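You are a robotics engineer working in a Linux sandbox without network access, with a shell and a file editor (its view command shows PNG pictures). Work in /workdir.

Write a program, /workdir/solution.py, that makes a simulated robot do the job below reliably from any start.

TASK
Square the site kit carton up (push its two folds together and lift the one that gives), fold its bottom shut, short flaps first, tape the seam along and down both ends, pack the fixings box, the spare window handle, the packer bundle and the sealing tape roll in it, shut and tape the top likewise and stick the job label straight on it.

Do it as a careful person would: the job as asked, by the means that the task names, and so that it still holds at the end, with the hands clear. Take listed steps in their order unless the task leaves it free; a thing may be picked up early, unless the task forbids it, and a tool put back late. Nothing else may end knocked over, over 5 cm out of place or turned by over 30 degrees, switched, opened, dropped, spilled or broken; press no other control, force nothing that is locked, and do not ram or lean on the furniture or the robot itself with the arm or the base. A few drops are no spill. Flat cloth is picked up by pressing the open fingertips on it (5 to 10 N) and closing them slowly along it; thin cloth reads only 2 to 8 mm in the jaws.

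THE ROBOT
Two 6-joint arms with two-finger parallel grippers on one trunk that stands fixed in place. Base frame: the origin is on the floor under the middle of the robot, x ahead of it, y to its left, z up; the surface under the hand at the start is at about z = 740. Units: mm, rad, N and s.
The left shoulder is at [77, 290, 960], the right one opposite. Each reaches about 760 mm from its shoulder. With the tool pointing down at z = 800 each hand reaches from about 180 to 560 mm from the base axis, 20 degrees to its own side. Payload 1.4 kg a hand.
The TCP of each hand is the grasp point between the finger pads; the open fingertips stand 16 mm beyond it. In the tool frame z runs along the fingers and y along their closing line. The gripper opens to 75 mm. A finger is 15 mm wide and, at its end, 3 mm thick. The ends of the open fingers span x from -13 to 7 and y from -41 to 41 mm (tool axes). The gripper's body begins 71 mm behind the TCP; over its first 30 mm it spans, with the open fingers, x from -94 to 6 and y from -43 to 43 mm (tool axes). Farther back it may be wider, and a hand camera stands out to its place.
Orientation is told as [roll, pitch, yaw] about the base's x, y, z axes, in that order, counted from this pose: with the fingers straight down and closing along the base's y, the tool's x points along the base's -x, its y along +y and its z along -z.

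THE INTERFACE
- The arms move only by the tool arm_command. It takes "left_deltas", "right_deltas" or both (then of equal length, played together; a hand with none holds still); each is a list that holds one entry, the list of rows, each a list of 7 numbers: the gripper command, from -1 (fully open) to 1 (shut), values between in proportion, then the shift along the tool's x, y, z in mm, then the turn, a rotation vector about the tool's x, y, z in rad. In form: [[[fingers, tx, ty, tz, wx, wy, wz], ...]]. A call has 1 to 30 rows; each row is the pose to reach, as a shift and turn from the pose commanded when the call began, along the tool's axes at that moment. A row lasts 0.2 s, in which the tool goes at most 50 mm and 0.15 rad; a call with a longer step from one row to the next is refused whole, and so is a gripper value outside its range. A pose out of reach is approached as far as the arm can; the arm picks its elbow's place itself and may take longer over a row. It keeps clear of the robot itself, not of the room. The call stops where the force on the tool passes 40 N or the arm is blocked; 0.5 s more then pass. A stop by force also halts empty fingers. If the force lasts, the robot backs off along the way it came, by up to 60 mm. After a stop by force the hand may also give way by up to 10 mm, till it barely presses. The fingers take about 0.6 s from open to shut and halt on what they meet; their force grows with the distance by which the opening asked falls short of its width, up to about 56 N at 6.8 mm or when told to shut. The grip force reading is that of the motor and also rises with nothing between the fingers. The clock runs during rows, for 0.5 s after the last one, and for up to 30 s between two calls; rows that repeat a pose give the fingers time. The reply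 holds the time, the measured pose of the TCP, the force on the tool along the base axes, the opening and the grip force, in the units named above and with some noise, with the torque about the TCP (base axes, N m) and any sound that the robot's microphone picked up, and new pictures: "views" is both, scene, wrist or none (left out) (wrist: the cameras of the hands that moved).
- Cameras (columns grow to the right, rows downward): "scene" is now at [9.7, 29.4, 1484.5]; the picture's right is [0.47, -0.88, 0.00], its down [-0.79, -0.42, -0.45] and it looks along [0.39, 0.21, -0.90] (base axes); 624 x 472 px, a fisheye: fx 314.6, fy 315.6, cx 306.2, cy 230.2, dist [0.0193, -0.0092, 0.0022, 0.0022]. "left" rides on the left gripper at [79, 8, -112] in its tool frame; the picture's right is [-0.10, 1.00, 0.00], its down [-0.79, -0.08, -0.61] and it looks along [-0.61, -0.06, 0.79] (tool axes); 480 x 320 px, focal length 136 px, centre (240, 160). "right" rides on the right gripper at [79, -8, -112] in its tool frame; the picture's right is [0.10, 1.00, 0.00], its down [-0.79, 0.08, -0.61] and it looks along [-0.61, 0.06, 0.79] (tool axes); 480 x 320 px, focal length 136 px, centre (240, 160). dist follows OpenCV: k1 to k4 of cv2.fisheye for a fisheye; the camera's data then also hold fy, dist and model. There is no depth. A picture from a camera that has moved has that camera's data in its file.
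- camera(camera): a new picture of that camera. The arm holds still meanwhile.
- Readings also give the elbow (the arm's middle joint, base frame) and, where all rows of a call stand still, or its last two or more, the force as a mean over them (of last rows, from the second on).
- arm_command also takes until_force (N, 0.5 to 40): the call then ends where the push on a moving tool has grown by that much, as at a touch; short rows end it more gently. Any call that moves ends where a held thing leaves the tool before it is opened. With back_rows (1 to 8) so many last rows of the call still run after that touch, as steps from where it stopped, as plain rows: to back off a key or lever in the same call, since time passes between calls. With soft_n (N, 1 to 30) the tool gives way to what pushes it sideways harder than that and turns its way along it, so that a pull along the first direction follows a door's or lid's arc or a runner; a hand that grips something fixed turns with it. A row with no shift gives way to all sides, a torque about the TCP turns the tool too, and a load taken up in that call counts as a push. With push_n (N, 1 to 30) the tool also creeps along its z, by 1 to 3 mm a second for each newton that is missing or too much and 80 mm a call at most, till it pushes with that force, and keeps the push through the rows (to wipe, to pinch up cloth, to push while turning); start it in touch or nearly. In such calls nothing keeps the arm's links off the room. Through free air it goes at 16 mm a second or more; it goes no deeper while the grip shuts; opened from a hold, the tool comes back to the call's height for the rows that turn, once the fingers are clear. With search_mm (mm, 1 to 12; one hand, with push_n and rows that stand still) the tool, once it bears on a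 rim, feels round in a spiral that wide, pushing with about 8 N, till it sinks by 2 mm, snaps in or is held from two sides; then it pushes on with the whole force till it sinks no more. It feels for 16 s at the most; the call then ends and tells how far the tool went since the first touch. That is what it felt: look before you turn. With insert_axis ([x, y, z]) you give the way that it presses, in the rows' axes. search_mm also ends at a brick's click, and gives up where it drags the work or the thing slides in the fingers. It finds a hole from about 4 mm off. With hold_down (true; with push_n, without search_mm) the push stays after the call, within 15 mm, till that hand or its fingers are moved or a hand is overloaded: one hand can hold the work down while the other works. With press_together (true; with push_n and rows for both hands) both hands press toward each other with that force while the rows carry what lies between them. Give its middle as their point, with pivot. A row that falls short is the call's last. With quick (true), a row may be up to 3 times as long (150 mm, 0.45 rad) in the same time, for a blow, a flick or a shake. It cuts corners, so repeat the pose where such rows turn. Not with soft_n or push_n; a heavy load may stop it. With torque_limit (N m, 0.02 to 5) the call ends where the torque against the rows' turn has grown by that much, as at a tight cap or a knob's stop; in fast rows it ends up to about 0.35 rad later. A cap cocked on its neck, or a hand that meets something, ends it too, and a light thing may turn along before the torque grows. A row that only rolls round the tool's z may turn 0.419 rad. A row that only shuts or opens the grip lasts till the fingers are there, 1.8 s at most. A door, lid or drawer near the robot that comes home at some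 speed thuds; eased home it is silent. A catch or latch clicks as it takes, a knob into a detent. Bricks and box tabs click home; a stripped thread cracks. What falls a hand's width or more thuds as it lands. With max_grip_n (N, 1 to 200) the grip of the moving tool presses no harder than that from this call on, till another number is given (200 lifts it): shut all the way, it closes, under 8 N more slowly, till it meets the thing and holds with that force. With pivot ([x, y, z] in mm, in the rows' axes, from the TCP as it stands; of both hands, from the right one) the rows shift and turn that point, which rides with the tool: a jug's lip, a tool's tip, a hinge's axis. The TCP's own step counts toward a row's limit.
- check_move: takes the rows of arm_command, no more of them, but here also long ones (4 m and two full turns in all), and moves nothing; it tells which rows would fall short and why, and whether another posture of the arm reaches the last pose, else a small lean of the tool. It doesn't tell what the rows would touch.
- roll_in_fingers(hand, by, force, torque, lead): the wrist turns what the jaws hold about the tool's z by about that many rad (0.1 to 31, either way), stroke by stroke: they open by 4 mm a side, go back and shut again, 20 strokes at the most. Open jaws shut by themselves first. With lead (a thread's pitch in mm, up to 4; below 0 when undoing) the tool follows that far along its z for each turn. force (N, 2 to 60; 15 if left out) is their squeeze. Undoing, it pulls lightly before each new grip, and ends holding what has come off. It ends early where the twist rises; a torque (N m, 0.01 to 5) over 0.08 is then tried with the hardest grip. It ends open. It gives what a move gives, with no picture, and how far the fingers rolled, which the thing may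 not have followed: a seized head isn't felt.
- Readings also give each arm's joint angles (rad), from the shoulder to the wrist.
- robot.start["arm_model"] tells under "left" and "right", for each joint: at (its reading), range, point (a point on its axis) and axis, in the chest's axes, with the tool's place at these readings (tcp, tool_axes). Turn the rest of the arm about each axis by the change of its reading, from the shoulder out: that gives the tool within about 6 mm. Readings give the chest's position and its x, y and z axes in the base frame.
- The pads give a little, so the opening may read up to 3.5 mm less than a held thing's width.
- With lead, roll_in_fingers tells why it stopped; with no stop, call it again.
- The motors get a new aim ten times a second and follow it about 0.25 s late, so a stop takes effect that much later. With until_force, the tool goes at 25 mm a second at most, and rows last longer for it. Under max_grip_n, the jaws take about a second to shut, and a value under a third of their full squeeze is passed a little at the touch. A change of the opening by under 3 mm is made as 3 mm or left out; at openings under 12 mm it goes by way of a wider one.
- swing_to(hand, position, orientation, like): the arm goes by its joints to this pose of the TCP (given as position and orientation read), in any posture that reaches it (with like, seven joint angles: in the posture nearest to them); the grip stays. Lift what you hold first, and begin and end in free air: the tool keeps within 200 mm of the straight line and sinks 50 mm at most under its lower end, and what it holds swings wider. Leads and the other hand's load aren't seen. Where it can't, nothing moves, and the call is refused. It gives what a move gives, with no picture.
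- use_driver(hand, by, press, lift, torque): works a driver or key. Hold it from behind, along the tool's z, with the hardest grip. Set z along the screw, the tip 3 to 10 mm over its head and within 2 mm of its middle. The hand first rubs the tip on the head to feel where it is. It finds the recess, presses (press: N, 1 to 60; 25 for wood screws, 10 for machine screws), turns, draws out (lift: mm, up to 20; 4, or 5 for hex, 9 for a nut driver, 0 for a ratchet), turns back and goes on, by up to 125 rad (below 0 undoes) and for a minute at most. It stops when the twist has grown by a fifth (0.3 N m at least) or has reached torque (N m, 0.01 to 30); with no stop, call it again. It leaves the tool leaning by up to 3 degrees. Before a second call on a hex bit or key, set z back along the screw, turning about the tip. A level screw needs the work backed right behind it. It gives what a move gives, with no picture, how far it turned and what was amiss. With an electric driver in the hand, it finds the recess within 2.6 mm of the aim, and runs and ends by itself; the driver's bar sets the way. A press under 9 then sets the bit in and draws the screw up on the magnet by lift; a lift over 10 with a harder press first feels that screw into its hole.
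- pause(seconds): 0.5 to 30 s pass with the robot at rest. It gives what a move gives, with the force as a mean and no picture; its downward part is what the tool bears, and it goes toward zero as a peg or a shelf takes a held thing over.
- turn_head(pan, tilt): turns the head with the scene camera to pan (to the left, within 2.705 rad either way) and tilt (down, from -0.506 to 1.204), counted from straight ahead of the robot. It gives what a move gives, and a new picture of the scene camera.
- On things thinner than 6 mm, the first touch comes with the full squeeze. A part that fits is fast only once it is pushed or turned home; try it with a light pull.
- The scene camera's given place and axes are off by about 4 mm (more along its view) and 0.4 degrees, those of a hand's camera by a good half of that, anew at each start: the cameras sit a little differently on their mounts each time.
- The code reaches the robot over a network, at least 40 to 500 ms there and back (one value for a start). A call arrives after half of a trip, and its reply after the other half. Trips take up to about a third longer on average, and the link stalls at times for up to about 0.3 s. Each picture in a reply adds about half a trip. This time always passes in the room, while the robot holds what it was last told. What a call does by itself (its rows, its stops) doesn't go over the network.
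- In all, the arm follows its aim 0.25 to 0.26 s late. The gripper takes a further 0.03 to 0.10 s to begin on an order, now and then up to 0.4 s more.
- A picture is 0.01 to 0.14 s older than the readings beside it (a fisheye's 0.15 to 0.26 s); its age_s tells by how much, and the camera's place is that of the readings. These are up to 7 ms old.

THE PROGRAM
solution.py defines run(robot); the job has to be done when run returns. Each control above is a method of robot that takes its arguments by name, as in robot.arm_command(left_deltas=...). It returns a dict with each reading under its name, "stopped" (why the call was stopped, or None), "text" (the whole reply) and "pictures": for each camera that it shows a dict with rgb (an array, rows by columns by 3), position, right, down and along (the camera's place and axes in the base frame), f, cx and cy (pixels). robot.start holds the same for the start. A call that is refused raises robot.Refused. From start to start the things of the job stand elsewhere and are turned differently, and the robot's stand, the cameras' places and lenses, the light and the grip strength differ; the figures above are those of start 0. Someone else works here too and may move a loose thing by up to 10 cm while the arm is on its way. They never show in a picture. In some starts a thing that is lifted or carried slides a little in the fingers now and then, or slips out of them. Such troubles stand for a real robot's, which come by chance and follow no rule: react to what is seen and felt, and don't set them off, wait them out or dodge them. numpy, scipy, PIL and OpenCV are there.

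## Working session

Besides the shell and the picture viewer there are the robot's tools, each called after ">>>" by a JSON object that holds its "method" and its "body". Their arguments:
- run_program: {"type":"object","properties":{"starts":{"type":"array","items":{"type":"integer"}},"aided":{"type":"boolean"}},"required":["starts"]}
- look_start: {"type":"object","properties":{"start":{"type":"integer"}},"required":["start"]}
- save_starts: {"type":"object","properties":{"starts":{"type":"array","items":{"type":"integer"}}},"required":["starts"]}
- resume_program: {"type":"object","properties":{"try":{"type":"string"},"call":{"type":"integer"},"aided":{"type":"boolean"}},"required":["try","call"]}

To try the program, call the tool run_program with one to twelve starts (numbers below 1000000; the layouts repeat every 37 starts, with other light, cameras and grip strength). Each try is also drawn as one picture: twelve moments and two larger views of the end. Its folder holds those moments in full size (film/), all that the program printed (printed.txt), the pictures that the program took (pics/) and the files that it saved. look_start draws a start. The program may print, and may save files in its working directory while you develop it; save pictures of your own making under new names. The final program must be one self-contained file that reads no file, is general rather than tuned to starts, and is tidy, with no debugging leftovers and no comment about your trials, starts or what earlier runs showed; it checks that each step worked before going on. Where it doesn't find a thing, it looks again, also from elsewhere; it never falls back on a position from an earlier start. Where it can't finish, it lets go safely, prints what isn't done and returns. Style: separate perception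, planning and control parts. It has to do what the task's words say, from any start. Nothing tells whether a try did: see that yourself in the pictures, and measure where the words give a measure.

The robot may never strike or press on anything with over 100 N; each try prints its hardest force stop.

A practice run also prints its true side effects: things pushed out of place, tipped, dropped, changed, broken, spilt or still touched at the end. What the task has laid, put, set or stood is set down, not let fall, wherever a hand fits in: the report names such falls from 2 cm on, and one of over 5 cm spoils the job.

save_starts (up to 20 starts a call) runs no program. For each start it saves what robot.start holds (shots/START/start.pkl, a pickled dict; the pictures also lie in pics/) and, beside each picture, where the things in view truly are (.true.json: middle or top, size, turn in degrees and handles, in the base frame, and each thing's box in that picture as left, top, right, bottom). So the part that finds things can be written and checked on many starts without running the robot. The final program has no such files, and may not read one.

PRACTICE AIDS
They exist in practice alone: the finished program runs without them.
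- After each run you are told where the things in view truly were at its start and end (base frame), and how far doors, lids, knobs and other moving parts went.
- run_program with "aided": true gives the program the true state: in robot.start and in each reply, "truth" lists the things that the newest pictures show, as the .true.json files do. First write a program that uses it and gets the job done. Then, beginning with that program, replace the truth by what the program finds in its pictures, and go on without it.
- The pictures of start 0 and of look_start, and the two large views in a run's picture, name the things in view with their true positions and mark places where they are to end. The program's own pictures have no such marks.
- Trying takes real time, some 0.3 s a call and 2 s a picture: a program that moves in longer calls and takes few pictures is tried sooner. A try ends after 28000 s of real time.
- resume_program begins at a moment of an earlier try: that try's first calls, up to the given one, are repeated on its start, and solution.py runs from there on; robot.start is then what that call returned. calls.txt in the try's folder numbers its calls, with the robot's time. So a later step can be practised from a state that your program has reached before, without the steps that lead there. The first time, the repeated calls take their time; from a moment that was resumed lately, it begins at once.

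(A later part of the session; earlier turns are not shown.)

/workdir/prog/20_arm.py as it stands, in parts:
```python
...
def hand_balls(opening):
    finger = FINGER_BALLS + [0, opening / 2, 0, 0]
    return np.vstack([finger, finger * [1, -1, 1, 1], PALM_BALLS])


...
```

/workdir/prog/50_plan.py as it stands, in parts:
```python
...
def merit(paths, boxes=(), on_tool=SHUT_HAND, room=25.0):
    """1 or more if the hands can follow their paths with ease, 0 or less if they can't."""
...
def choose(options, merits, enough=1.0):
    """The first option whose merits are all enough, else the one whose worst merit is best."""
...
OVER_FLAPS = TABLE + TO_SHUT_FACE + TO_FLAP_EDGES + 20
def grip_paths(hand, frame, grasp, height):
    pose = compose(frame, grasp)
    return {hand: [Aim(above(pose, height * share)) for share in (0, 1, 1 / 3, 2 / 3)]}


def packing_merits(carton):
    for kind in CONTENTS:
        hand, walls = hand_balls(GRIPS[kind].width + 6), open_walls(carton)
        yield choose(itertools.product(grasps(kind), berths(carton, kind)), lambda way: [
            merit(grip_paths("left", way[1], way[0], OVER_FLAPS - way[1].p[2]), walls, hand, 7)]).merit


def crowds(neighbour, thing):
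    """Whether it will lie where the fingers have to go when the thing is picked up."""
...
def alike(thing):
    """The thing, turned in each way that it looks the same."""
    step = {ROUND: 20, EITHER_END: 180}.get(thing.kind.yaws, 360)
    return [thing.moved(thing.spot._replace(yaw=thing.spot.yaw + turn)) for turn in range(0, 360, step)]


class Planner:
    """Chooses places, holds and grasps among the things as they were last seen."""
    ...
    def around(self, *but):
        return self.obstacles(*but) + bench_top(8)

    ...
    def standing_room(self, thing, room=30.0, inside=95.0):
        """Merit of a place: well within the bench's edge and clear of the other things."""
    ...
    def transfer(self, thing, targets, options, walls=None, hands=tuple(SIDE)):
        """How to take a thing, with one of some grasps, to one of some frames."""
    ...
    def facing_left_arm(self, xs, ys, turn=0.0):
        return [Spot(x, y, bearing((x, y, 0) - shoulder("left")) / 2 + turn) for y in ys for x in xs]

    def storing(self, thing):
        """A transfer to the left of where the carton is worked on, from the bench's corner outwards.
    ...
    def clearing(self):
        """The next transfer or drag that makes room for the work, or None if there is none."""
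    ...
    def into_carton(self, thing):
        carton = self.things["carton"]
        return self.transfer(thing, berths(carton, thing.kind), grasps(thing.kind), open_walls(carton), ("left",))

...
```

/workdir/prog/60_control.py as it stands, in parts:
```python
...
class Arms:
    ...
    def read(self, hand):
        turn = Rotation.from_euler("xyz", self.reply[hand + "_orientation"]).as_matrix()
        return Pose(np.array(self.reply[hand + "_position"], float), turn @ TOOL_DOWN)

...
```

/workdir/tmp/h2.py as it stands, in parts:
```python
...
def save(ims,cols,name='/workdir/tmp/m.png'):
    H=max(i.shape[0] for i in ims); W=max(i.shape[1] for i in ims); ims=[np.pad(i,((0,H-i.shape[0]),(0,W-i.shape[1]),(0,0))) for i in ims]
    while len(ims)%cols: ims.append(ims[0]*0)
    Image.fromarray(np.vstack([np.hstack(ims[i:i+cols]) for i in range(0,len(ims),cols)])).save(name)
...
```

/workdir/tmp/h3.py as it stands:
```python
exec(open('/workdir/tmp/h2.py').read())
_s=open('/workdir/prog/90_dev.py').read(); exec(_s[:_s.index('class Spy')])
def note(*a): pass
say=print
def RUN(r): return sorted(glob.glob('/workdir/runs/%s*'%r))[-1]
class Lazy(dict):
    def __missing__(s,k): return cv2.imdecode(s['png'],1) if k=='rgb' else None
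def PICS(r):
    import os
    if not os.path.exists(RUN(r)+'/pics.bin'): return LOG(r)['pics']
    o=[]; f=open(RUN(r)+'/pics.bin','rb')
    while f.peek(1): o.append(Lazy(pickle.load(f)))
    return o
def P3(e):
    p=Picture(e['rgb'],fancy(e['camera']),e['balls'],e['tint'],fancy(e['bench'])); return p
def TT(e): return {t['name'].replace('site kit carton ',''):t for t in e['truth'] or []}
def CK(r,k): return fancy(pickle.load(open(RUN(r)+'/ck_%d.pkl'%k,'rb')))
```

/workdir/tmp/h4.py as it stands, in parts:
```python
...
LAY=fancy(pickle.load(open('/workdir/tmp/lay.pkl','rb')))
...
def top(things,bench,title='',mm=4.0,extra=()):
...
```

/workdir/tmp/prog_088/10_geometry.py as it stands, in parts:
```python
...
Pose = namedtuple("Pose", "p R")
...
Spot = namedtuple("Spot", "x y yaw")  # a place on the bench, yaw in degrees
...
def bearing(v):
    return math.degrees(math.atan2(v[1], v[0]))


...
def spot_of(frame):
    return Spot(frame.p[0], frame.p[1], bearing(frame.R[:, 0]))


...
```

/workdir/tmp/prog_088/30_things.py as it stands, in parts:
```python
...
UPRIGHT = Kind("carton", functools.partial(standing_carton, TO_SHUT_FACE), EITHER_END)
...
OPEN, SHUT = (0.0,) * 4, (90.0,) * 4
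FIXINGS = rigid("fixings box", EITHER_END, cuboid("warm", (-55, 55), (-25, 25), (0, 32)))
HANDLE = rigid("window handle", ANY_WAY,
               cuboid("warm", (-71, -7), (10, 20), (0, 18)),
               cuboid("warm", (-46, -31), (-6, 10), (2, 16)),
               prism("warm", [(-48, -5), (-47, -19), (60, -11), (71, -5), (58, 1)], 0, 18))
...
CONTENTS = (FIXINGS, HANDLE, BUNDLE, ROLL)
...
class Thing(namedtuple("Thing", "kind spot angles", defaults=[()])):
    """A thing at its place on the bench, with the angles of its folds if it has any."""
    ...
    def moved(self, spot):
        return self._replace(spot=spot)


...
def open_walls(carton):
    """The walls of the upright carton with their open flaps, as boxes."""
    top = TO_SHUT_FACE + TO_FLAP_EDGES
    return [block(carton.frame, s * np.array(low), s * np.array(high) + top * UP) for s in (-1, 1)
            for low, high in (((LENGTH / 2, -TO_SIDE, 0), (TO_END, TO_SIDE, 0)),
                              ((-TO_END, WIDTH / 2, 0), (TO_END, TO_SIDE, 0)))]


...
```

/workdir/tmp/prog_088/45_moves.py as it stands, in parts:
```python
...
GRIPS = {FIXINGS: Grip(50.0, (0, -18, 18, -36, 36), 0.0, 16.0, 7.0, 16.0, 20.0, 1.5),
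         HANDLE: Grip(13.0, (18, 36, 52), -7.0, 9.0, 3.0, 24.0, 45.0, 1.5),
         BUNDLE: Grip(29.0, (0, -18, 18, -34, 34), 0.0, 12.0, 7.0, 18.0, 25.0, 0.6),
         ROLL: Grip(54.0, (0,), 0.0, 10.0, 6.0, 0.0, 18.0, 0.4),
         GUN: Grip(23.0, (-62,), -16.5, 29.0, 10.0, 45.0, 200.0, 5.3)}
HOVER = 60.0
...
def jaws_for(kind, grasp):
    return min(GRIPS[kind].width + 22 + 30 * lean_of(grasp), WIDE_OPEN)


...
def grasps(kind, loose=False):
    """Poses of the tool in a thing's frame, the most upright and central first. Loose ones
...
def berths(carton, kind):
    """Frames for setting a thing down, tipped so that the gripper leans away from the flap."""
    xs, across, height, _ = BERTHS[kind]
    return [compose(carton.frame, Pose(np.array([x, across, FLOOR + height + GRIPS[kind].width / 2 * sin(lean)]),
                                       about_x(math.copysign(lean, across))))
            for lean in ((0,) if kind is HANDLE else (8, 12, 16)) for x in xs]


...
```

```bash
cd /workdir && cat tmp/pl.py; cat prog/20_arm.py | sed -n 1,170p
```

```text
exec(open('/workdir/tmp/h4.py').read())
def f(s): return '%3.0f,%4.0f,%3.0f'%tuple(s)
import os; SHORT=os.environ.get('SHORT')
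LAST=[1]; _sf=Planner.spot_for
def sf(self,thing,merits,spots):
    r=_sf(self,thing,merits,spots); LAST[0]=min(merits(thing if r==thing.spot else thing.moved(r))); return r
Planner.spot_for=sf
def go(n):
    L=LAY[n]; T=dict(L['things']); P=Planner(L['bench'],T); o='%2d fr%3.0f F %s'%(n,P.front,f(T['carton'].spot)); t0=time.process_time(); tm=[]; ims=[]
    def tk():
        nonlocal t0; t=time.process_time(); tm.append(t-t0); t0=t
    def carry(c,pick):
        nonlocal o
        for k in range(3):
            s=pick(c)
            if s==c.spot:
                if LAST[0]<0.6: o+=' !!%.1f'%LAST[0]
                return c
            m,sh=P.carry(c,s); o+=' >%s%s(%.1f)'%('F' if sh and isinstance(sh.hold,FlapHold) else 'H' if sh and sh.hold.lift>50 else '',f(sh.landed.spot) if sh else f(s),m)
            if not sh: raise Trouble('carry')
            c=sh.landed
        raise Trouble('loop')
    try:
        def do(tr):
            nonlocal o
            if isinstance(tr,Drag): o+=' DRAG'+tr.presses[0].hand[0]; T[tr.thing.kind.name]=tr.thing.moved(tr.spot); return
            k=tr.thing.kind; o+=' %s%s'%(k.name[0],'R' if tr.hand=='right' and k is not GUN else '')+'(%.0f/%.0f)'%(math.degrees(math.acos(-tr.grasp.R[2,2])),abs(math.degrees(math.asin(tr.grasp.R[2,1]))))
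            if tr.target.p[2]>TABLE+1: del T[k.name]
            else: T[k.name]=Thing(k,Spot(*tr.target.p[:2],bearing(tr.target.R[:,0])))
        for k in range(10):
            tr=P.clearing()
            if not tr: break
            do(tr)
        o+=''.join(' LEFT '+k.name for k in CONTENTS if P.in_the_way(T[k.name])); tk(); ims.append(top(T.values(),L['bench'],str(n),6.0))
        if SHORT=='2': return o,ims
        c=T['carton']
        for j in range(4):
            s=P.squaring_spot(c)
            if s==c.spot: break
            d=P.drag(c,s); o+=' drag %s(%.1f)'%(f(s),d.merit); c=c.moved(s)
        tk(); o+=' !!%.1f'%LAST[0] if LAST[0]<0.6 else ''
        m,sh=P.stand_up(Thing(LYING,Spot(*point(pose_of(s),-45,0,0)[:2],s.yaw),(90.,))); tk(); c=sh.landed; o+=' up %s(%.1f %d/%d)'%(f(c.spot),m,sh.hold.turn,sh.hold.slant)
        c=carry(c,P.folding_spot); o+=' T'
        c=carry(c._replace(angles=(85,85,0,0)),P.taping_spot); tk(); T['carton']=c; home=T[GUN.name].spot
        if SHORT: return o+' t '+' '.join('%.0f'%x for x in tm),ims
        m,tr=P.gun_to_hand(); do(tr); o+='%s(%.1f)'%(f(T[GUN.name].spot),m); tk()
        o+=' E'; c=carry(c._replace(angles=SHUT),lambda c:P.tipping_spot(c,tipping_on_end)); m,sh=P.tip_on_end(c); c=sh.landed; o+=' end %s(%.1f)'%(f(c.spot),m)
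        m,sh=P.tip_upright(c); c=sh.landed; o+=' upr %s(%.1f)'%(f(c.spot),m); tk()
        o+=' P'; c=carry(c,P.packing_spot); tk(); T['carton']=c
        for k in CONTENTS:
            for j in range(3):
                if k.name in T: o+=' %.1f'%P.into_carton(T[k.name]).merit; do(P.packing(k))
        tk(); o+=' S'; c=carry(c,P.folding_spot); o+=' T'; c=carry(c._replace(angles=(85,85,0,0)),P.taping_spot); tk()
        T['carton']=c; m,tr=P.gun_home(home); do(tr); o+=' L'; c=carry(c._replace(angles=SHUT),P.labelling_spot); m,p=P.labelling(c); o+=' %s %d(%.1f)'%(p.hand[0],p.turn,m); tk()
    except Exception as e: o+=' FAIL %r'%e
    return o+' t '+' '.join('%.0f'%x for x in tm),ims
if __name__=='__main__':
    from multiprocessing import Pool
    with Pool(2) as p:
        I=[]
        for o,i in p.imap(go,[int(a) for a in sys.argv[1:]] or range(37)): print(o,flush=True); I+=i
        save(I,5)
# --------------------------------------------------------------------------------------
# Model of the robot
# --------------------------------------------------------------------------------------

SIDE = {"left": 1.0, "right": -1.0}
OTHER = {"left": "right", "right": "left"}
LIMITS = np.array([[-2.583, 3.019], [-1.536, 2.059], [0.45, 3.054],
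                   [-1.536, 1.536], [0.035, 3.107], [-2.059, 2.059]])
STIFFNESS = np.array([80.0, 80.0, 80.0, 10.0, 10.0, 10.0])  # N m per rad
UPPER_ARM, FOREARM, ELBOW_OFFSET, WRIST_LINK = 264.0, 245.0, 60.0, 74.0
STRAIGHT = math.atan2(ELBOW_OFFSET, FOREARM)  # the elbow's angle in a straight arm
WRIST_TO_TCP = np.array([44.0, 0.0, 166.3])
FINGERTIP = np.array([-3.0, 0.0, 16.0])
WIDE_OPEN = 75.0
FRICTION = np.array([10.0, 22.0, 20.0, 18.0, 14.0, 10.0])  # the joints' dead bands, in mrad


def shoulder(hand):
    return np.array([60.0, 300.0 * SIDE[hand], 960.0])


def inverse(hand, pose):
    """Joint angles for a pose; the elbow's angle passes its limit if the pose is too far off."""
    x, z = pose.R[:, 0], pose.R[:, 2]
    wrist = pose.p - pose.R @ WRIST_TO_TCP - shoulder(hand)
    swing = math.atan2(wrist[1], wrist[0])
    out = np.array([math.cos(swing), math.sin(swing), 0.0])
    aside = math.asin(max(-1.0, min(1.0, z[1] * out[0] - z[0] * out[1])))
    pitch = math.atan2(-z[2], z @ out)
    if pitch < -2:
        pitch += 2 * math.pi
    r = math.hypot(wrist[0], wrist[1]) - 20.0 - WRIST_LINK * math.cos(pitch)
    h = wrist[2] + WRIST_LINK * math.sin(pitch)
    a, b = UPPER_ARM, math.hypot(FOREARM, ELBOW_OFFSET)
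    d = min(max(math.hypot(r, h), 20.0), a + b - 0.01)
    lift = math.atan2(r, h) - math.acos((a * a + d * d - b * b) / (2 * a * d))
    elbow = STRAIGHT + math.pi - math.acos((a * a + b * b - d * d) / (2 * a * b))
    flex = pitch - (lift + elbow - math.pi / 2)
    elbow -= max(0.0, math.hypot(r, h) - d) / 200
    unrolled = -math.sin(pitch) * out - math.cos(pitch) * UP
    roll = math.atan2(cross(unrolled, x) @ z, unrolled @ x)
    s = SIDE[hand]
    return np.array([-s * swing, lift, elbow, flex, math.pi / 2 + s * aside, -s * roll])


def chain(hand, q):
    """The tool's pose, and a point on and the direction of each joint's axis."""
    s = SIDE[hand]
    out = np.array([math.cos(q[0]), -s * math.sin(q[0]), 0.0])
    across = np.array([-out[1], out[0], 0.0])

    def way(pitch):
        return math.cos(pitch) * out - math.sin(pitch) * UP

    fore = q[1] + q[2] - math.pi / 2
    pitch, aside, roll = fore + q[3], s * (q[4] - math.pi / 2), -s * q[5]
    root = shoulder(hand) + 20.0 * out
    elbow = root + UPPER_ARM * way(q[1] - math.pi / 2)
    flexor = elbow + FOREARM * way(fore) + ELBOW_OFFSET * way(fore - math.pi / 2)
    wrist = flexor + WRIST_LINK * way(pitch)
    z = math.cos(aside) * way(pitch) + math.sin(aside) * across
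    unrolled = way(pitch + math.pi / 2)
    x = math.cos(roll) * unrolled + math.sin(roll) * cross(z, unrolled)
    R = np.array([x, cross(z, x), z]).T
    points = np.array([shoulder(hand), root, elbow, flexor, wrist, wrist])
    axes = np.array([-s * UP, across, across, across, -s * unrolled, -s * z])
    return Pose(wrist + R @ WRIST_TO_TCP, R), points, axes


def resting(hand):
    return Pose(np.array([130.0, 570.0 * SIDE[hand], 1010.0]), about_z(75 * SIDE[hand]) @ TOOL_DOWN)


def forward(hand, q):
    return chain(hand, q)[0]


def joint_margin(q):
    return float(np.minimum(q - LIMITS[:, 0], LIMITS[:, 1] - q).min())


def ease(q):
    """1 or more if the joints are well within their limits and the arm has some reach to spare."""
    spare = 64.5 * ((q[2] - STRAIGHT) ** 2 - (LIMITS[2, 0] - STRAIGHT) ** 2)
    return min(joint_margin(q) / 0.15, spare / 12)


def within_limits(q):
    """An elbow that is too straight is bent in such a way that the hand only draws back."""
    bend = max(LIMITS[2, 0] + 0.015 - max(q[2], STRAIGHT), 0.0)
    return np.clip(q - bend / 2 * np.array([0, 1, 0, 1, 0, 0]), LIMITS[:, 0] + 0.015, LIMITS[:, 1] - 0.015)


def reachable(hand, pose):
    """The pose itself, or a near one that keeps inside the joints' limits."""
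    q = inverse(hand, pose)
    return pose if joint_margin(q) > 0.01 else forward(hand, within_limits(q))


def give(hand, q, at):
    """How far each joint gives way, per newton along each axis, when the tool pushes at a point."""
    _, points, axes = chain(hand, q)
    return np.cross(axes, at - points) / 1000 / STIFFNESS[:, None]


def droop(hand, q, weight, centre):
    """How far the tool sinks under a weight that acts at a point in its axes."""
    pose = forward(hand, q)
    return np.linalg.norm(forward(hand, q + give(hand, q, point(pose, *centre)) @ (weight * UP)).p - pose.p)


class Calibration(namedtuple("Calibration", "joints shift mount")):
    """What has to be added to an arm's joint readings, to its place and to its camera's pose."""

    SPREAD = np.array([0.03] * 6 + [6.0, 5.0, 3.0] + [2.0] * 3 + [0.004] * 3)

    @classmethod
    def of(cls, values):
        return cls(values[:6], values[6:9], Pose(values[9:12], rotation(values[12:])))

    def tool(self, hand, q):
        p, R = forward(hand, q + self.joints)
        return Pose(p + self.shift, R)

    def readings(self, hand, pose):
        return inverse(hand, Pose(pose.p - self.shift, pose.R)) - self.joints


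FINGER_BALLS = np.array([(-3, 1, 11, 5), (-8, 2, 4, 6), (1, 2, 2, 5), (-13, 3, -8, 9), (-2, 3, -9, 8),
                         (-22, 5, -22, 12), (-6, 5, -23, 11), (-42, 8, -38, 15), (-10, 8, -42, 15),
                         (-70, 8, -56, 14)], float)
PALM_BALLS = np.array([(x, y, -80, 22) for x in (-16, -44, -72) for y in (-21, 21)]
                      + [(-44, 0, z, 31) for z in (-115, -140, -165)]
                      + [(x, 0, -113 - x / 12, 7) for x in range(0, 70, 11)] + [(90, 0, -120, 16)],
                      float)


def hand_balls(opening):
    finger = FINGER_BALLS + [0, opening / 2, 0, 0]
    return np.vstack([finger, finger * [1, -1, 1, 1], PALM_BALLS])


def carried_by(pose, balls):
    return np.hstack([pose.p + balls[:, :3] @ pose.R.T, balls[:, 3:]])


def arm_balls(hand, q, on_tool):
    """Balls that fill the arm, after those that ride on its tool."""
    pose, (_, root, elbow, flexor, wrist, _), axes = chain(hand, q)
    back, link = SIDE[hand] * axes[4], unit(wrist - flexor)
    offset = cross(unit(flexor - elbow), axes[1])
    balls = [(*wrist + back * d - link * e, r)
             for d, e, r in ((35, 0, 32), (60, 0, 31), (60, 35, 28), (35, 60, 30), (0, 74, 40))]
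    balls += [(*elbow + (flexor - elbow) * t + offset * 30 * (1 - t), r)
              for t, r in zip(np.linspace(0, 0.85, 7), (58, 52, 42, 36, 34, 34, 34))]
    balls += [(*root + (elbow - root) * t, r)
              for t, r in zip(np.linspace(0.2, 0.85, 5), (45, 42, 42, 45, 52))]
    return np.vstack([carried_by(pose, on_tool), balls])


BASE = Pose(np.zeros(3), np.eye(3))
TRUNK = [block(BASE, (-80, -420, 860), (160, 420, 895)),
         block(BASE, (-80, -50, 890), (5, 50, 1550)),
         *(block(BASE, (-80, 245 * s, 790), (178, 420 * s, 900)) for s in SIDE.values())]


def gap_to_body(hand, balls):
    """Of an arm's balls from the trunk, and of its hand and wrist from its own shoulder."""
    joint = np.array([[*shoulder(hand) + 18 * X, 68.0]])
    return min(gap_to_boxes(balls[:-10], TRUNK), gap_between_balls(balls[:-12], joint))
```

```bash
cd /workdir && cat > tmp/t33.py <<'E'
exec(open('/workdir/tmp/h4.py').read())
L=LAY[33]; T=dict(L['things']); P=Planner(L['bench'],T)
print('front',P.front,'left',P.left,{n:np.round(t.spot).tolist() for n,t in T.items()})
for k in range(10):
    tr=P.clearing()
    if not tr: break
    if isinstance(tr,Drag): T[tr.thing.kind.name]=tr.thing.moved(tr.spot)
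    else: T[tr.thing.kind.name]=Thing(tr.thing.kind,Spot(*tr.target.p[:2],bearing(tr.target.R[:,0])))
    print(tr.thing.kind.name,np.round(T[tr.thing.kind.name].spot))
for s in ((454,80,-20),(439,80,-20),(439,60,-20),(439,40,-20),(424,80,-20)):
  T['carton']=c=Thing(UPRIGHT,Spot(*s),OPEN)
  print(s,'room %.1f'%P.standing_room(c,40,62.),['%.1f'%m for m in packing_merits(c)])
  for kind in CONTENTS:
    t=T[kind.name]; T2=dict(T)
    for k2 in CONTENTS[:CONTENTS.index(kind)]: del T2[k2.name]
    P2=Planner(L['bench'],T2); around=P2.around(kind.name); o=[]
    for g in grasps(kind):
        wide=hand_balls(jaws_for(kind,g)-2); narrow=hand_balls(GRIPS[kind].width+6)
        pick=choose(alike(t),lambda tt:[merit(grip_paths('left',tt.frame,g,HOVER),around,wide,8)]).merit
        there=open_walls(c)+P2.around(kind.name,'carton')
        place=choose(berths(c,kind),lambda b:[merit(grip_paths('left',b,g,OVER_FLAPS-b.p[2]),there,narrow,7)]).merit
        o.append('%.1f/%.1f'%(pick,place))
    print('   ',kind.name,' '.join(o))
E
OMP_NUM_THREADS=1 python3 tmp/t33.py; grep -n "def grasps" -A28 prog/45_moves.py;  grep -n "def berths" -B12 -A14 prog/45_moves.py
```

```text
front 364.6391503162912 left 363.7767758001207 {'carton': [557.0, -251.0, -122.0], 'tape gun': [592.0, -678.0, 12.0], 'leaflet': [935.0, -363.0, 7.0], 'label feeder': [687.0, 87.0, -2.0], 'fixings box': [430.0, -50.0, -1.0], 'window handle': [541.0, 88.0, 174.0], 'packer bundle': [571.0, 175.0, -30.0], 'sealing tape roll': [414.0, 70.0, 0.0]}
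fixings box [422. 333.   3.]
packer bundle [548. 340.   2.]
sealing tape roll [450. 256.  -3.]
window handle [394. 140. -83.]
window handle [562. 249.  -3.]
(454, 80, -20) room 1.1 ['1.0', '1.0', '1.0', '1.1']
    fixings box 0.8/0.0 0.8/0.0 0.9/0.0 1.1/0.0 1.1/0.0 0.9/0.0 1.9/0.0 1.3/0.0 1.3/0.0 1.9/0.0 0.9/0.0 0.8/0.0 1.2/0.0 1.1/0.0 1.1/0.5 0.9/0.0 2.1/0.0 1.3/0.0 1.3/0.0 1.9/0.0 0.8/0.0 0.9/0.0 0.9/0.0 1.1/0.0 1.1/0.0 1.2/0.0 1.9/0.0 1.3/0.0 1.3/0.0 2.1/0.0 0.9/0.0 0.8/0.0 1.2/0.0 0.6/0.0 1.1/0.0 0.8/0.0 2.2/0.0 0.0/0.0 1.3/1.0 1.5/0.0 0.8/0.0 0.9/0.0 0.8/0.0 1.1/0.0 0.6/0.0 1.2/0.0 1.5/0.0 1.3/0.0 0.0/0.0 2.2/0.0 0.9/0.0 0.0/0.0 1.2/0.0 0.0/0.0 1.1/0.0 0.0/0.0 2.4/0.0 0.0/0.0 1.3/0.0 0.4/0.0 0.0/0.0 0.9/0.0 0.0/0.0 1.1/0.0 0.0/0.0 1.2/0.0 0.4/0.0 1.3/0.0 0.0/0.0 2.4/0.0 0.9/0.0 0.0/0.0 1.3/0.0 0.0/0.0 1.1/0.0 0.0/0.0 2.5/0.0 0.0/0.0 1.3/0.0 0.0/0.0 0.0/0.0 0.9/0.0 0.0/0.0 1.1/0.0 0.0/0.0 1.3/0.0 0.0/0.0 1.3/0.0 0.0/0.0 2.5/0.0
    window handle 0.0/0.0 0.0/0.0 0.0/0.0 0.0/0.0 0.0/0.0 0.0/0.0 0.0/0.0 0.0/0.0 0.0/0.0 0.0/0.0 0.0/0.0 0.0/0.0 0.0/0.0 0.0/0.0 0.0/0.0 0.0/0.0 0.0/0.0 0.0/0.0 1.7/0.0 0.0/0.0 1.2/0.0 0.0/0.0 0.0/1.0 0.0/0.0 0.0/0.0 0.0/0.0 0.0/0.0 0.0/0.0 0.0/0.0 0.0/0.0 1.9/0.0 0.0/0.0 1.9/0.0 0.0/0.0 1.9/0.0 0.0/0.0 0.0/0.0 0.0/0.0 0.0/0.0 0.0/0.0 0.0/0.0 0.0/0.0 2.0/0.0 0.0/0.0 2.0/0.0 0.0/0.0 2.0/0.0 0.0/0.0 0.0/0.0 0.0/0.0 0.0/0.0 0.0/0.0 0.0/0.0 0.0/0.0
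    packer bundle 0.0/0.0 0.0/0.0 0.6/0.0 0.0/0.0 0.0/0.0 0.6/0.0 1.9/0.0 0.0/0.0 0.0/0.0 1.9/0.0 2.1/0.0 0.0/0.0 2.1/0.0 0.0/0.0 0.7/0.0 0.0/0.0 2.1/0.0 0.0/0.0 0.0/0.0 0.0/0.0 0.0/0.0 2.1/0.0 0.0/0.0 0.7/0.0 0.0/0.0 2.1/0.0 0.0/0.0 0.0/0.0 0.0/0.0 2.1/0.0 2.2/0.6 0.0/0.0 2.2/0.0 0.0/0.0 2.2/0.0 0.0/0.0 2.2/0.0 0.0/0.0 2.2/0.0 0.0/0.0 0.0/0.0 2.2/0.0 0.0/0.0 2.2/0.0 0.0/0.0 2.2/0.0 0.0/0.0 2.2/0.0 0.0/0.0 2.2/0.0 2.4/0.6 0.0/0.0 2.4/0.0 0.0/0.0 2.4/0.4 0.0/0.0 2.4/0.0 0.0/0.0 2.4/0.0 0.0/0.0 0.0/0.0 2.4/0.0 0.0/0.0 2.4/0.0 0.0/0.0 2.4/0.0 0.0/0.0 2.4/0.0 0.0/0.0 2.4/0.0 2.5/0.0 0.0/0.0 2.5/0.0 0.0/0.0 2.5/1.0 0.0/0.0 2.5/0.0 0.0/0.0 2.5/0.6 0.0/0.0 0.0/0.0 2.5/0.0 0.0/0.0 2.5/0.0 0.0/0.0 2.5/0.0 0.0/0.0 2.5/0.0 0.0/0.0 2.5/0.0
    sealing tape roll 1.8/1.1 1.8/0.0 1.9/0.0 1.9/0.0 1.9/0.0 1.9/0.0 2.1/0.0 1.4/0.0 1.4/0.0 2.1/0.0 2.3/0.0 1.3/0.0 1.3/0.0 1.6/0.0 2.4/0.0 2.3/0.0 2.3/0.0 2.4/0.0
(439, 80, -20) room 1.4 ['1.0', '1.0', '1.0', '1.1']
    fixings box 0.8/0.0 0.8/0.0 0.9/0.0 1.1/0.0 1.1/0.0 0.9/0.0 1.9/0.0 1.3/0.0 1.3/0.0 1.9/0.0 0.9/0.0 0.8/0.0 1.2/0.0 1.1/0.0 1.1/0.6 0.9/0.0 2.1/0.0 1.3/0.0 1.3/0.0 1.9/0.0 0.8/0.0 0.9/0.0 0.9/0.0 1.1/0.0 1.1/0.0 1.2/0.0 1.9/0.0 1.3/0.0 1.3/0.0 2.1/0.0 0.9/0.0 0.8/0.0 1.2/0.0 0.6/0.0 1.1/0.0 0.8/0.0 2.2/0.0 0.0/0.0 1.3/1.0 1.5/0.0 0.8/0.0 0.9/0.0 0.8/0.0 1.1/0.0 0.6/0.0 1.2/0.0 1.5/0.0 1.3/0.0 0.0/0.0 2.2/0.0 0.9/0.0 0.0/0.0 1.2/0.0 0.0/0.0 1.1/0.0 0.0/0.0 2.4/0.0 0.0/0.0 1.3/0.0 0.4/0.0 0.0/0.0 0.9/0.0 0.0/0.0 1.1/0.0 0.0/0.0 1.2/0.0 0.4/0.0 1.3/0.0 0.0/0.0 2.4/0.0 0.9/0.0 0.0/0.0 1.3/0.0 0.0/0.0 1.1/0.0 0.0/0.0 2.5/0.0 0.0/0.0 1.3/0.0 0.0/0.0 0.0/0.0 0.9/0.0 0.0/0.0 1.1/0.0 0.0/0.0 1.3/0.0 0.0/0.0 1.3/0.0 0.0/0.0 2.5/0.0
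    window handle 0.0/0.0 0.0/0.0 0.0/0.0 0.0/0.0 0.0/0.0 0.0/0.0 0.0/0.0 0.0/0.0 0.0/0.6 0.0/0.0 0.0/0.3 0.0/0.0 0.0/0.0 0.0/0.0 0.0/0.0 0.0/0.0 0.0/0.0 0.0/0.0 1.7/0.0 0.0/0.0 1.2/0.0 0.0/0.0 0.0/1.0 0.0/0.0 0.0/0.0 0.0/0.0 0.0/0.0 0.0/0.0 0.0/0.0 0.0/0.0 1.9/0.0 0.0/0.0 1.9/0.0 0.0/0.0 1.9/0.0 0.0/0.0 0.0/0.0 0.0/0.0 0.0/0.0 0.0/0.0 0.0/0.0 0.0/0.0 2.0/0.0 0.0/0.0 2.0/0.0 0.0/0.0 2.0/0.0 0.0/0.0 0.0/0.0 0.0/0.0 0.0/0.0 0.0/0.0 0.0/0.0 0.0/0.0
    packer bundle 0.0/0.0 0.0/0.0 0.6/0.0 0.0/0.0 0.0/0.0 0.6/0.0 1.9/0.0 0.0/0.0 0.0/0.0 1.9/0.0 2.1/0.0 0.0/0.0 2.1/0.2 0.0/0.0 0.7/0.0 0.0/0.0 2.1/0.0 0.0/0.0 0.0/0.0 0.0/0.0 0.0/0.0 2.1/0.0 0.0/0.0 0.7/0.0 0.0/0.0 2.1/0.0 0.0/0.0 0.0/0.0 0.0/0.0 2.1/0.0 2.2/0.6 0.0/0.0 2.2/0.0 0.0/0.0 2.2/0.0 0.0/0.0 2.2/0.0 0.0/0.0 2.2/0.0 0.0/0.0 0.0/0.0 2.2/0.0 0.0/0.0 2.2/0.0 0.0/0.0 2.2/0.0 0.0/0.0 2.2/0.0 0.0/0.0 2.2/0.0 2.4/0.6 0.0/0.0 2.4/0.0 0.0/0.0 2.4/0.4 0.0/0.0 2.4/0.0 0.0/0.0 2.4/0.0 0.0/0.0 0.0/0.0 2.4/0.0 0.0/0.0 2.4/0.0 0.0/0.0 2.4/0.0 0.0/0.0 2.4/0.0 0.0/0.0 2.4/0.0 2.5/0.0 0.0/0.0 2.5/0.0 0.0/0.0 2.5/1.0 0.0/0.0 2.5/0.0 0.0/0.0 2.5/0.6 0.0/0.0 0.0/0.0 2.5/0.0 0.0/0.0 2.5/0.0 0.0/0.0 2.5/0.0 0.0/0.0 2.5/0.0 0.0/0.0 2.5/0.0
    sealing tape roll 1.8/1.1 1.0/0.0 1.9/0.0 1.9/0.0 1.9/0.0 1.5/0.0 2.1/0.0 1.4/0.0 1.4/0.0 2.1/0.0 2.3/0.0 1.3/0.0 1.3/0.0 1.6/0.0 2.4/0.0 2.3/0.0 2.3/0.0 2.4/0.0
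(439, 60, -20) room 1.4 ['1.0', '1.0', '1.0', '1.1']
    fixings box 0.8/0.0 0.8/0.0 0.9/0.0 1.1/0.0 1.1/0.0 0.9/0.0 1.9/0.0 1.3/0.0 1.3/0.0 1.9/0.0 0.9/0.0 0.8/0.0 1.2/0.0 1.1/0.0 1.1/0.6 0.9/0.0 2.1/0.0 1.3/0.0 1.3/0.0 1.9/0.0 0.8/0.0 0.9/0.0 0.9/0.0 1.1/0.0 1.1/0.0 1.2/0.0 1.9/0.0 1.3/0.0 1.3/0.0 2.1/0.0 0.9/0.0 0.8/0.0 1.2/0.0 0.6/0.0 1.1/0.0 0.8/0.0 2.2/0.0 0.0/0.0 1.3/1.0 1.5/0.0 0.8/0.0 0.9/0.0 0.8/0.0 1.1/0.0 0.6/0.0 1.2/0.0 1.5/0.0 1.3/0.0 0.0/0.0 2.2/0.0 0.9/0.0 0.0/0.0 1.2/0.0 0.0/0.0 1.1/0.0 0.0/0.0 2.4/0.0 0.0/0.0 1.3/0.0 0.4/0.0 0.0/0.0 0.9/0.0 0.0/0.0 1.1/0.0 0.0/0.0 1.2/0.0 0.4/0.0 1.3/0.0 0.0/0.0 2.4/0.0 0.9/0.0 0.0/0.0 1.3/0.0 0.0/0.0 1.1/0.0 0.0/0.0 2.5/0.0 0.0/0.0 1.3/0.0 0.0/0.0 0.0/0.0 0.9/0.0 0.0/0.0 1.1/0.0 0.0/0.0 1.3/0.0 0.0/0.0 1.3/0.0 0.0/0.0 2.5/0.0
    window handle 0.0/0.0 0.0/0.0 0.0/0.0 0.0/0.0 0.0/0.0 0.0/0.0 0.0/0.0 0.0/0.0 0.0/0.1 0.0/0.0 0.0/0.0 0.0/0.0 0.0/0.0 0.0/0.0 0.0/0.0 0.0/0.0 0.0/0.0 0.0/0.0 1.7/0.0 0.0/0.0 1.2/0.0 0.0/0.0 0.0/1.0 0.0/0.0 0.0/0.0 0.0/0.0 0.0/0.0 0.0/0.0 0.0/0.0 0.0/0.0 1.9/0.0 0.0/0.0 1.9/0.0 0.0/0.0 1.9/0.0 0.0/0.0 0.0/0.0 0.0/0.0 0.0/0.0 0.0/0.0 0.0/0.0 0.0/0.0 2.0/0.0 0.0/0.0 2.0/0.0 0.0/0.0 2.0/0.0 0.0/0.0 0.0/0.0 0.0/0.0 0.0/0.0 0.0/0.0 0.0/0.0 0.0/0.0
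    packer bundle 0.0/0.0 0.0/0.0 0.6/0.0 0.0/0.0 0.0/0.0 0.6/0.0 1.9/0.0 0.0/0.0 0.0/0.0 1.9/0.0 2.1/0.0 0.0/0.0 2.1/0.0 0.0/0.0 0.7/0.0 0.0/0.0 2.1/0.0 0.0/0.0 0.0/0.0 0.0/0.0 0.0/0.0 2.1/0.0 0.0/0.0 0.7/0.0 0.0/0.0 2.1/0.0 0.0/0.0 0.0/0.0 0.0/0.0 2.1/0.0 2.2/0.6 0.0/0.0 2.2/0.0 0.0/0.0 2.2/0.0 0.0/0.0 2.2/0.0 0.0/0.0 2.2/0.0 0.0/0.0 0.0/0.0 2.2/0.0 0.0/0.0 2.2/0.0 0.0/0.0 2.2/0.0 0.0/0.0 2.2/0.0 0.0/0.0 2.2/0.0 2.4/0.6 0.0/0.0 2.4/0.0 0.0/0.0 2.4/0.4 0.0/0.0 2.4/0.0 0.0/0.0 2.4/0.0 0.0/0.0 0.0/0.0 2.4/0.0 0.0/0.0 2.4/0.0 0.0/0.0 2.4/0.0 0.0/0.0 2.4/0.0 0.0/0.0 2.4/0.0 2.5/0.0 0.0/0.0 2.5/0.0 0.0/0.0 2.5/1.0 0.0/0.0 2.5/0.0 0.0/0.0 2.5/0.6 0.0/0.0 0.0/0.0 2.5/0.0 0.0/0.0 2.5/0.0 0.0/0.0 2.5/0.0 0.0/0.0 2.5/0.0 0.0/0.0 2.5/0.0
    sealing tape roll 1.8/1.1 1.7/0.0 1.9/0.0 1.2/0.0 1.9/0.0 1.9/0.0 2.1/0.0 1.1/0.0 1.4/0.0 2.1/0.0 2.3/0.0 1.3/0.0 1.3/0.0 1.6/0.0 2.4/0.0 2.3/0.0 2.3/0.0 2.4/0.0
(439, 40, -20) room 1.4 ['1.0', '1.0', '1.0', '1.1']
    fixings box 0.8/0.0 0.8/0.0 0.9/0.0 1.1/0.0 1.1/0.0 0.9/0.0 1.9/0.0 1.3/0.0 1.3/0.0 1.9/0.0 0.9/0.0 0.8/0.0 1.2/0.0 1.1/0.0 1.1/0.2 0.9/0.0 2.1/0.0 1.3/0.0 1.3/0.0 1.9/0.0 0.8/0.0 0.9/0.0 0.9/0.0 1.1/0.0 1.1/0.0 1.2/0.0 1.9/0.0 1.3/0.0 1.3/0.0 2.1/0.0 0.9/0.0 0.8/0.0 1.2/0.0 0.6/0.0 1.1/0.0 0.8/0.0 2.2/0.0 0.0/0.0 1.3/1.0 1.5/0.0 0.8/0.0 0.9/0.0 0.8/0.0 1.1/0.0 0.6/0.0 1.2/0.0 1.5/0.0 1.3/0.0 0.0/0.0 2.2/0.0 0.9/0.0 0.0/0.0 1.2/0.0 0.0/0.0 1.1/0.0 0.0/0.0 2.4/0.0 0.0/0.0 1.3/0.0 0.4/0.0 0.0/0.0 0.9/0.0 0.0/0.0 1.1/0.0 0.0/0.0 1.2/0.0 0.4/0.0 1.3/0.0 0.0/0.0 2.4/0.0 0.9/0.0 0.0/0.0 1.3/0.0 0.0/0.0 1.1/0.0 0.0/0.0 2.5/0.0 0.0/0.0 1.3/0.0 0.0/0.0 0.0/0.0 0.9/0.0 0.0/0.0 1.1/0.0 0.0/0.0 1.3/0.0 0.0/0.0 1.3/0.0 0.0/0.0 2.5/0.0
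    window handle 0.0/0.0 0.0/0.0 0.0/0.0 0.0/0.0 0.0/0.0 0.0/0.0 0.0/0.0 0.0/0.0 0.0/0.0 0.0/0.0 0.0/0.0 0.0/0.0 0.0/0.0 0.0/0.0 0.0/0.0 0.0/0.0 0.0/0.0 0.0/0.0 1.7/0.0 0.0/0.0 1.2/0.0 0.0/0.0 0.0/1.0 0.0/0.0 0.0/0.0 0.0/0.0 0.0/0.0 0.0/0.0 0.0/0.0 0.0/0.0 1.9/0.0 0.0/0.0 1.9/0.0 0.0/0.0 1.9/0.0 0.0/0.0 0.0/0.0 0.0/0.0 0.0/0.0 0.0/0.0 0.0/0.0 0.0/0.0 2.0/0.0 0.0/0.0 2.0/0.0 0.0/0.0 2.0/0.0 0.0/0.0 0.0/0.0 0.0/0.0 0.0/0.0 0.0/0.0 0.0/0.0 0.0/0.0
    packer bundle 0.0/0.0 0.0/0.0 0.6/0.0 0.0/0.0 0.0/0.0 0.6/0.0 1.9/0.0 0.0/0.0 0.0/0.0 1.9/0.0 2.1/0.0 0.0/0.0 2.1/0.0 0.0/0.0 0.7/0.0 0.0/0.0 2.1/0.0 0.0/0.0 0.0/0.0 0.0/0.0 0.0/0.0 2.1/0.0 0.0/0.0 0.7/0.0 0.0/0.0 2.1/0.0 0.0/0.0 0.0/0.0 0.0/0.0 2.1/0.0 2.2/0.4 0.0/0.0 2.2/0.0 0.0/0.0 2.2/0.0 0.0/0.0 2.2/0.0 0.0/0.0 2.2/0.0 0.0/0.0 0.0/0.0 2.2/0.0 0.0/0.0 2.2/0.0 0.0/0.0 2.2/0.0 0.0/0.0 2.2/0.0 0.0/0.0 2.2/0.0 2.4/0.6 0.0/0.0 2.4/0.0 0.0/0.0 2.4/0.4 0.0/0.0 2.4/0.0 0.0/0.0 2.4/0.0 0.0/0.0 0.0/0.0 2.4/0.0 0.0/0.0 2.4/0.0 0.0/0.0 2.4/0.0 0.0/0.0 2.4/0.0 0.0/0.0 2.4/0.0 2.5/0.0 0.0/0.0 2.5/0.0 0.0/0.0 2.5/1.0 0.0/0.0 2.5/0.0 0.0/0.0 2.5/0.6 0.0/0.0 0.0/0.0 2.5/0.0 0.0/0.0 2.5/0.0 0.0/0.0 2.5/0.0 0.0/0.0 2.5/0.0 0.0/0.0 2.5/0.0
    sealing tape roll 1.8/1.1 1.8/0.0 1.9/0.0 1.2/0.0 1.9/0.0 1.9/0.0 2.1/0.0 1.7/0.0 1.4/0.0 2.1/0.0 2.3/0.0 1.3/0.0 1.3/0.0 1.6/0.0 2.4/0.0 2.3/0.0 2.3/0.0 2.4/0.0
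(424, 80, -20) room 0.9 ['1.0', '1.0', '1.0', '1.1']
    fixings box 0.8/0.0 0.8/0.0 0.9/0.0 1.1/0.0 1.1/0.0 0.9/0.0 1.9/0.0 1.3/0.0 1.3/0.0 1.9/0.0 0.9/0.0 0.8/0.0 1.2/0.0 1.1/0.0 1.1/0.6 0.9/0.0 2.1/0.0 1.3/0.0 1.3/0.0 1.9/0.0 0.8/0.0 0.9/0.0 0.9/0.0 1.1/0.0 1.1/0.0 1.2/0.0 1.9/0.0 1.3/0.0 1.3/0.0 2.1/0.0 0.9/0.0 0.8/0.0 1.2/0.0 0.6/0.0 1.1/0.0 0.8/0.0 2.2/0.0 0.0/0.0 1.3/1.0 1.5/0.0 0.8/0.0 0.9/0.0 0.8/0.0 1.1/0.0 0.6/0.0 1.2/0.0 1.5/0.0 1.3/0.0 0.0/0.0 2.2/0.0 0.9/0.0 0.0/0.0 1.2/0.0 0.0/0.0 1.1/0.0 0.0/0.0 2.4/0.0 0.0/0.0 1.3/0.0 0.4/0.0 0.0/0.0 0.9/0.0 0.0/0.0 1.1/0.0 0.0/0.0 1.2/0.0 0.4/0.0 1.3/0.0 0.0/0.0 2.4/0.0 0.9/0.0 0.0/0.0 1.3/0.0 0.0/0.0 1.1/0.0 0.0/0.0 2.5/0.0 0.0/0.0 1.3/0.0 0.0/0.0 0.0/0.0 0.9/0.0 0.0/0.0 1.1/0.0 0.0/0.0 1.3/0.0 0.0/0.0 1.3/0.0 0.0/0.0 2.5/0.0
    window handle 0.0/0.0 0.0/0.0 0.0/0.0 0.0/0.0 0.0/0.0 0.0/0.0 0.0/0.0 0.0/0.0 0.0/0.6 0.0/0.0 0.0/0.3 0.0/0.0 0.0/0.0 0.0/0.0 0.0/0.0 0.0/0.0 0.0/0.0 0.0/0.0 1.7/0.0 0.0/0.0 1.2/0.0 0.0/0.0 0.0/1.0 0.0/0.0 0.0/0.0 0.0/0.0 0.0/0.0 0.0/0.0 0.0/0.0 0.0/0.0 1.9/0.0 0.0/0.0 1.9/0.0 0.0/0.0 1.9/0.0 0.0/0.0 0.0/0.0 0.0/0.0 0.0/0.0 0.0/0.0 0.0/0.0 0.0/0.0 2.0/0.0 0.0/0.0 2.0/0.0 0.0/0.0 2.0/0.0 0.0/0.0 0.0/0.0 0.0/0.0 0.0/0.0 0.0/0.0 0.0/0.0 0.0/0.0
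    packer bundle 0.0/0.0 0.0/0.0 0.6/0.0 0.0/0.0 0.0/0.0 0.6/0.0 1.9/0.0 0.0/0.0 0.0/0.0 1.9/0.0 2.1/0.0 0.0/0.0 2.1/0.4 0.0/0.0 0.7/0.0 0.0/0.0 2.1/0.0 0.0/0.0 0.0/0.0 0.0/0.0 0.0/0.0 2.1/0.0 0.0/0.0 0.7/0.0 0.0/0.0 2.1/0.0 0.0/0.0 0.0/0.0 0.0/0.0 2.1/0.0 2.2/0.6 0.0/0.0 2.2/0.0 0.0/0.0 2.2/0.0 0.0/0.0 2.2/0.0 0.0/0.0 2.2/0.0 0.0/0.0 0.0/0.0 2.2/0.0 0.0/0.0 2.2/0.0 0.0/0.0 2.2/0.0 0.0/0.0 2.2/0.0 0.0/0.0 2.2/0.0 2.4/0.6 0.0/0.0 2.4/0.0 0.0/0.0 2.4/0.4 0.0/0.0 2.4/0.0 0.0/0.0 2.4/0.0 0.0/0.0 0.0/0.0 2.4/0.0 0.0/0.0 2.4/0.0 0.0/0.0 2.4/0.0 0.0/0.0 2.4/0.0 0.0/0.0 2.4/0.0 2.5/0.0 0.0/0.0 2.5/0.0 0.0/0.0 2.5/1.0 0.0/0.0 2.5/0.0 0.0/0.0 2.5/0.6 0.0/0.0 0.0/0.0 2.5/0.0 0.0/0.0 2.5/0.0 0.0/0.0 2.5/0.0 0.0/0.0 2.5/0.0 0.0/0.0 2.5/0.0
    sealing tape roll 1.8/1.1 1.7/0.0 1.9/0.0 1.3/0.0 1.9/0.0 1.6/0.0 2.1/0.0 1.4/0.0 1.4/0.0 2.1/0.0 2.3/0.0 1.3/0.0 1.3/0.0 1.6/0.0 2.4/0.0 2.3/0.0 2.3/0.0 2.4/0.0
275:def grasps(kind, loose=False):
276-    """Poses of the tool in a thing's frame, the most upright and central first. Loose ones
277-    reach farther, but the thing may shift as the jaws close."""
278-    grip, found = GRIPS[kind], []
279-    tilts = (0, -15, 15, -30, 30, -45, 45, -60, 60) if loose else (0, -9, 9, -18, 18, -28, 28, -40, 40)
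280-    leans = np.linspace(-grip.lean, grip.lean, 2 * math.ceil(grip.lean / 12) + 1) if loose else (0,)
281-    for tilt, lean in sorted(itertools.product(tilts, leans), key=lambda pair: abs(pair[0]) + 3 * abs(pair[1])):
282-        for x, turn in itertools.product(grip.xs, (0, 180)):
283-            R = about_x(lean) @ about_y(tilt) @ about_z(turn) @ TOOL_DOWN
284-            tips = np.array([(edge, side * (grip.width / 2 + 5), 16) for edge in (-13, 7) for side in (-1, 1)])
285-            z = grip.above - (tips @ R[2]).min()
286-            found.append(Pose(np.array([x, grip.y - (z - grip.z) * sin(lean) / cos(lean), z]), R))
287-    other_parts = Thing(kind, Spot(0, 0, 0)).boxes()[1:] if kind is GUN else []
288-    return [grasp for grasp in found
289-            if gap_to_boxes(carried_by(raised(grasp, TABLE), hand_balls(45.0)), other_parts) > -7]
290-
291-
292-# What lies in the carton has to stay below or between the swings of the short flaps. For each
293-# thing: places along the carton, the place across it, the height above its floor, and the step
294-# across that takes it away from what it is likeliest to catch on.
295-
296-FLOOR = 2 * CARD + 0.5
297-Berth = namedtuple("Berth", "xs across height aside")
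298-BERTHS = {FIXINGS: Berth((0,), -32, 0, 3), HANDLE: Berth((-25, -16), 22, 0, 5),
299-          BUNDLE: Berth((40, 46), 46, 0, -3), ROLL: Berth((0, 8, -8), -22, 32, 4)}
300-
301-
302-def berths(carton, kind):
303-    """Frames for setting a thing down, tipped so that the gripper leans away from the flap."""
290-
291-
292-# What lies in the carton has to stay below or between the swings of the short flaps. For each
293-# thing: places along the carton, the place across it, the height above its floor, and the step
294-# across that takes it away from what it is likeliest to catch on.
295-
296-FLOOR = 2 * CARD + 0.5
297-Berth = namedtuple("Berth", "xs across height aside")
298-BERTHS = {FIXINGS: Berth((0,), -32, 0, 3), HANDLE: Berth((-25, -16), 22, 0, 5),
299-          BUNDLE: Berth((40, 46), 46, 0, -3), ROLL: Berth((0, 8, -8), -22, 32, 4)}
300-
301-
302:def berths(carton, kind):
303-    """Frames for setting a thing down, tipped so that the gripper leans away from the flap."""
304-    xs, across, height, _ = BERTHS[kind]
305-    return [compose(carton.frame, Pose(np.array([x, across, FLOOR + height + GRIPS[kind].width / 2 * sin(lean)]),
306-                                       about_x(math.copysign(lean, across))))
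307-            for lean in ((0,) if kind is HANDLE else (8, 12, 16)) for x in xs]
308-
309-
310-# Dragging: shut fingertips press on a thing, pitched away from the shoulder, and slide it.
311-
312-Press = namedtuple("Press", "hand place pitch roll")
313-
314-
315-def pressing_on(press, spot, up=0.0, down=0.0):
316-    place = point(pose_of(spot), *press.place) + up * UP
```

```bash
cd /workdir && cat > tmp/t33.py <<'E'
exec(open('/workdir/tmp/h4.py').read())
L=LAY[33]; T=dict(L['things']); P=Planner(L['bench'],T)
for k in range(10):
    tr=P.clearing()
    if not tr: break
    T[tr.thing.kind.name]=tr.thing.moved(tr.spot) if isinstance(tr,Drag) else Thing(tr.thing.kind,Spot(*tr.target.p[:2],bearing(tr.target.R[:,0])))
T['carton']=c=Thing(UPRIGHT,Spot(454,80,-20),OPEN); del T[FIXINGS.name]; h=T[HANDLE.name]
others=[o for o in T.values() if o.kind is not HANDLE]
for y in range(338,180,-20):
    o=''
    for s in P.facing_left_arm(range(395,500,30),[y]):
        p=h.moved(s); o+=' | %d,%d r%.1f c%d i%.1f t%.1f'%(s.x,s.y,P.standing_room(p),sum(crowds(p,q) or crowds(q,p) for q in others),P.into_carton(p).merit,P.transfer(h,[p.frame],grasps(HANDLE,True)).merit)
    print(o)
m,w=P.storing(h); print(m,np.round(spot_of(w.target)))
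print(GRIPS[HANDLE]); print([ (round(math.degrees(math.acos(-g.R[2,2]))),g.p[0],np.sign(g.R[0,2]),np.sign(g.R[0,0])) for g in np.array(grasps(HANDLE),dtype=object)[[8,10,22]].tolist() for g in [Pose(*g)]])
save([top(T.values(),L['bench'],'33',2.0)],1)
E
OMP_NUM_THREADS=1 python3 tmp/t33.py
```

```text
 | 395,338 r-2.9 c0 i1.0 t1.6 | 425,338 r0.1 c0 i0.6 t1.6 | 455,338 r-0.6 c1 i0.0 t1.0 | 485,338 r-0.5 c1 i0.0 t0.0
 | 395,318 r-2.9 c1 i0.7 t1.4 | 425,318 r0.1 c1 i0.6 t1.5 | 455,318 r0.1 c2 i0.0 t1.1 | 485,318 r0.1 c2 i0.0 t0.2
 | 395,298 r-2.9 c1 i0.0 t0.1 | 425,298 r-0.2 c1 i0.0 t0.4 | 455,298 r-0.2 c1 i0.8 t1.8 | 485,298 r-0.1 c1 i1.0 t1.6
 | 395,278 r-2.8 c1 i0.0 t0.0 | 425,278 r-0.8 c1 i0.0 t0.0 | 455,278 r-0.8 c1 i1.0 t1.9 | 485,278 r-0.8 c1 i1.0 t1.6
 | 395,258 r-2.8 c1 i0.0 t0.0 | 425,258 r-0.9 c1 i0.0 t0.0 | 455,258 r-1.0 c1 i1.0 t0.9 | 485,258 r-1.0 c1 i1.0 t1.6
 | 395,238 r-2.8 c1 i0.0 t0.0 | 425,238 r-0.3 c1 i0.0 t0.0 | 455,238 r-0.9 c1 i1.0 t1.1 | 485,238 r-1.1 c1 i1.0 t1.6
 | 395,218 r-2.7 c2 i0.0 t0.5 | 425,218 r0.1 c1 i0.0 t0.3 | 455,218 r-0.4 c1 i1.0 t1.2 | 485,218 r-0.4 c1 i1.0 t1.6
 | 395,198 r-2.7 c1 i0.0 t0.8 | 425,198 r-0.2 c1 i0.0 t1.0 | 455,198 r0.1 c1 i0.0 t1.1 | 485,198 r0.2 c0 i0.4 t1.4
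1.6041524075502986 [562. 249.  -3.]
Grip(width=13.0, xs=(18, 36, 52), y=-7.0, z=9.0, above=3.0, lean=24.0, force=45.0, weight=1.5)Traceback (most recent call last):
  File "/workdir/tmp/t33.py", line 15, in <module>
    print(GRIPS[HANDLE]); print([ (round(math.degrees(math.acos(-g.R[2,2]))),g.p[0],np.sign(g.R[0,2]),np.sign(g.R[0,0])) for g in np.array(grasps(HANDLE),dtype=object)[[8,10,22]].tolist() for g in [Pose(*g)]])
                                                                                                                                  ~~~~~~~~^^^^^^^^^^^^^^^^^^^^^^^^^^^^^
ValueError: could not broadcast input array from shape (3,3) into shape (3,)
```

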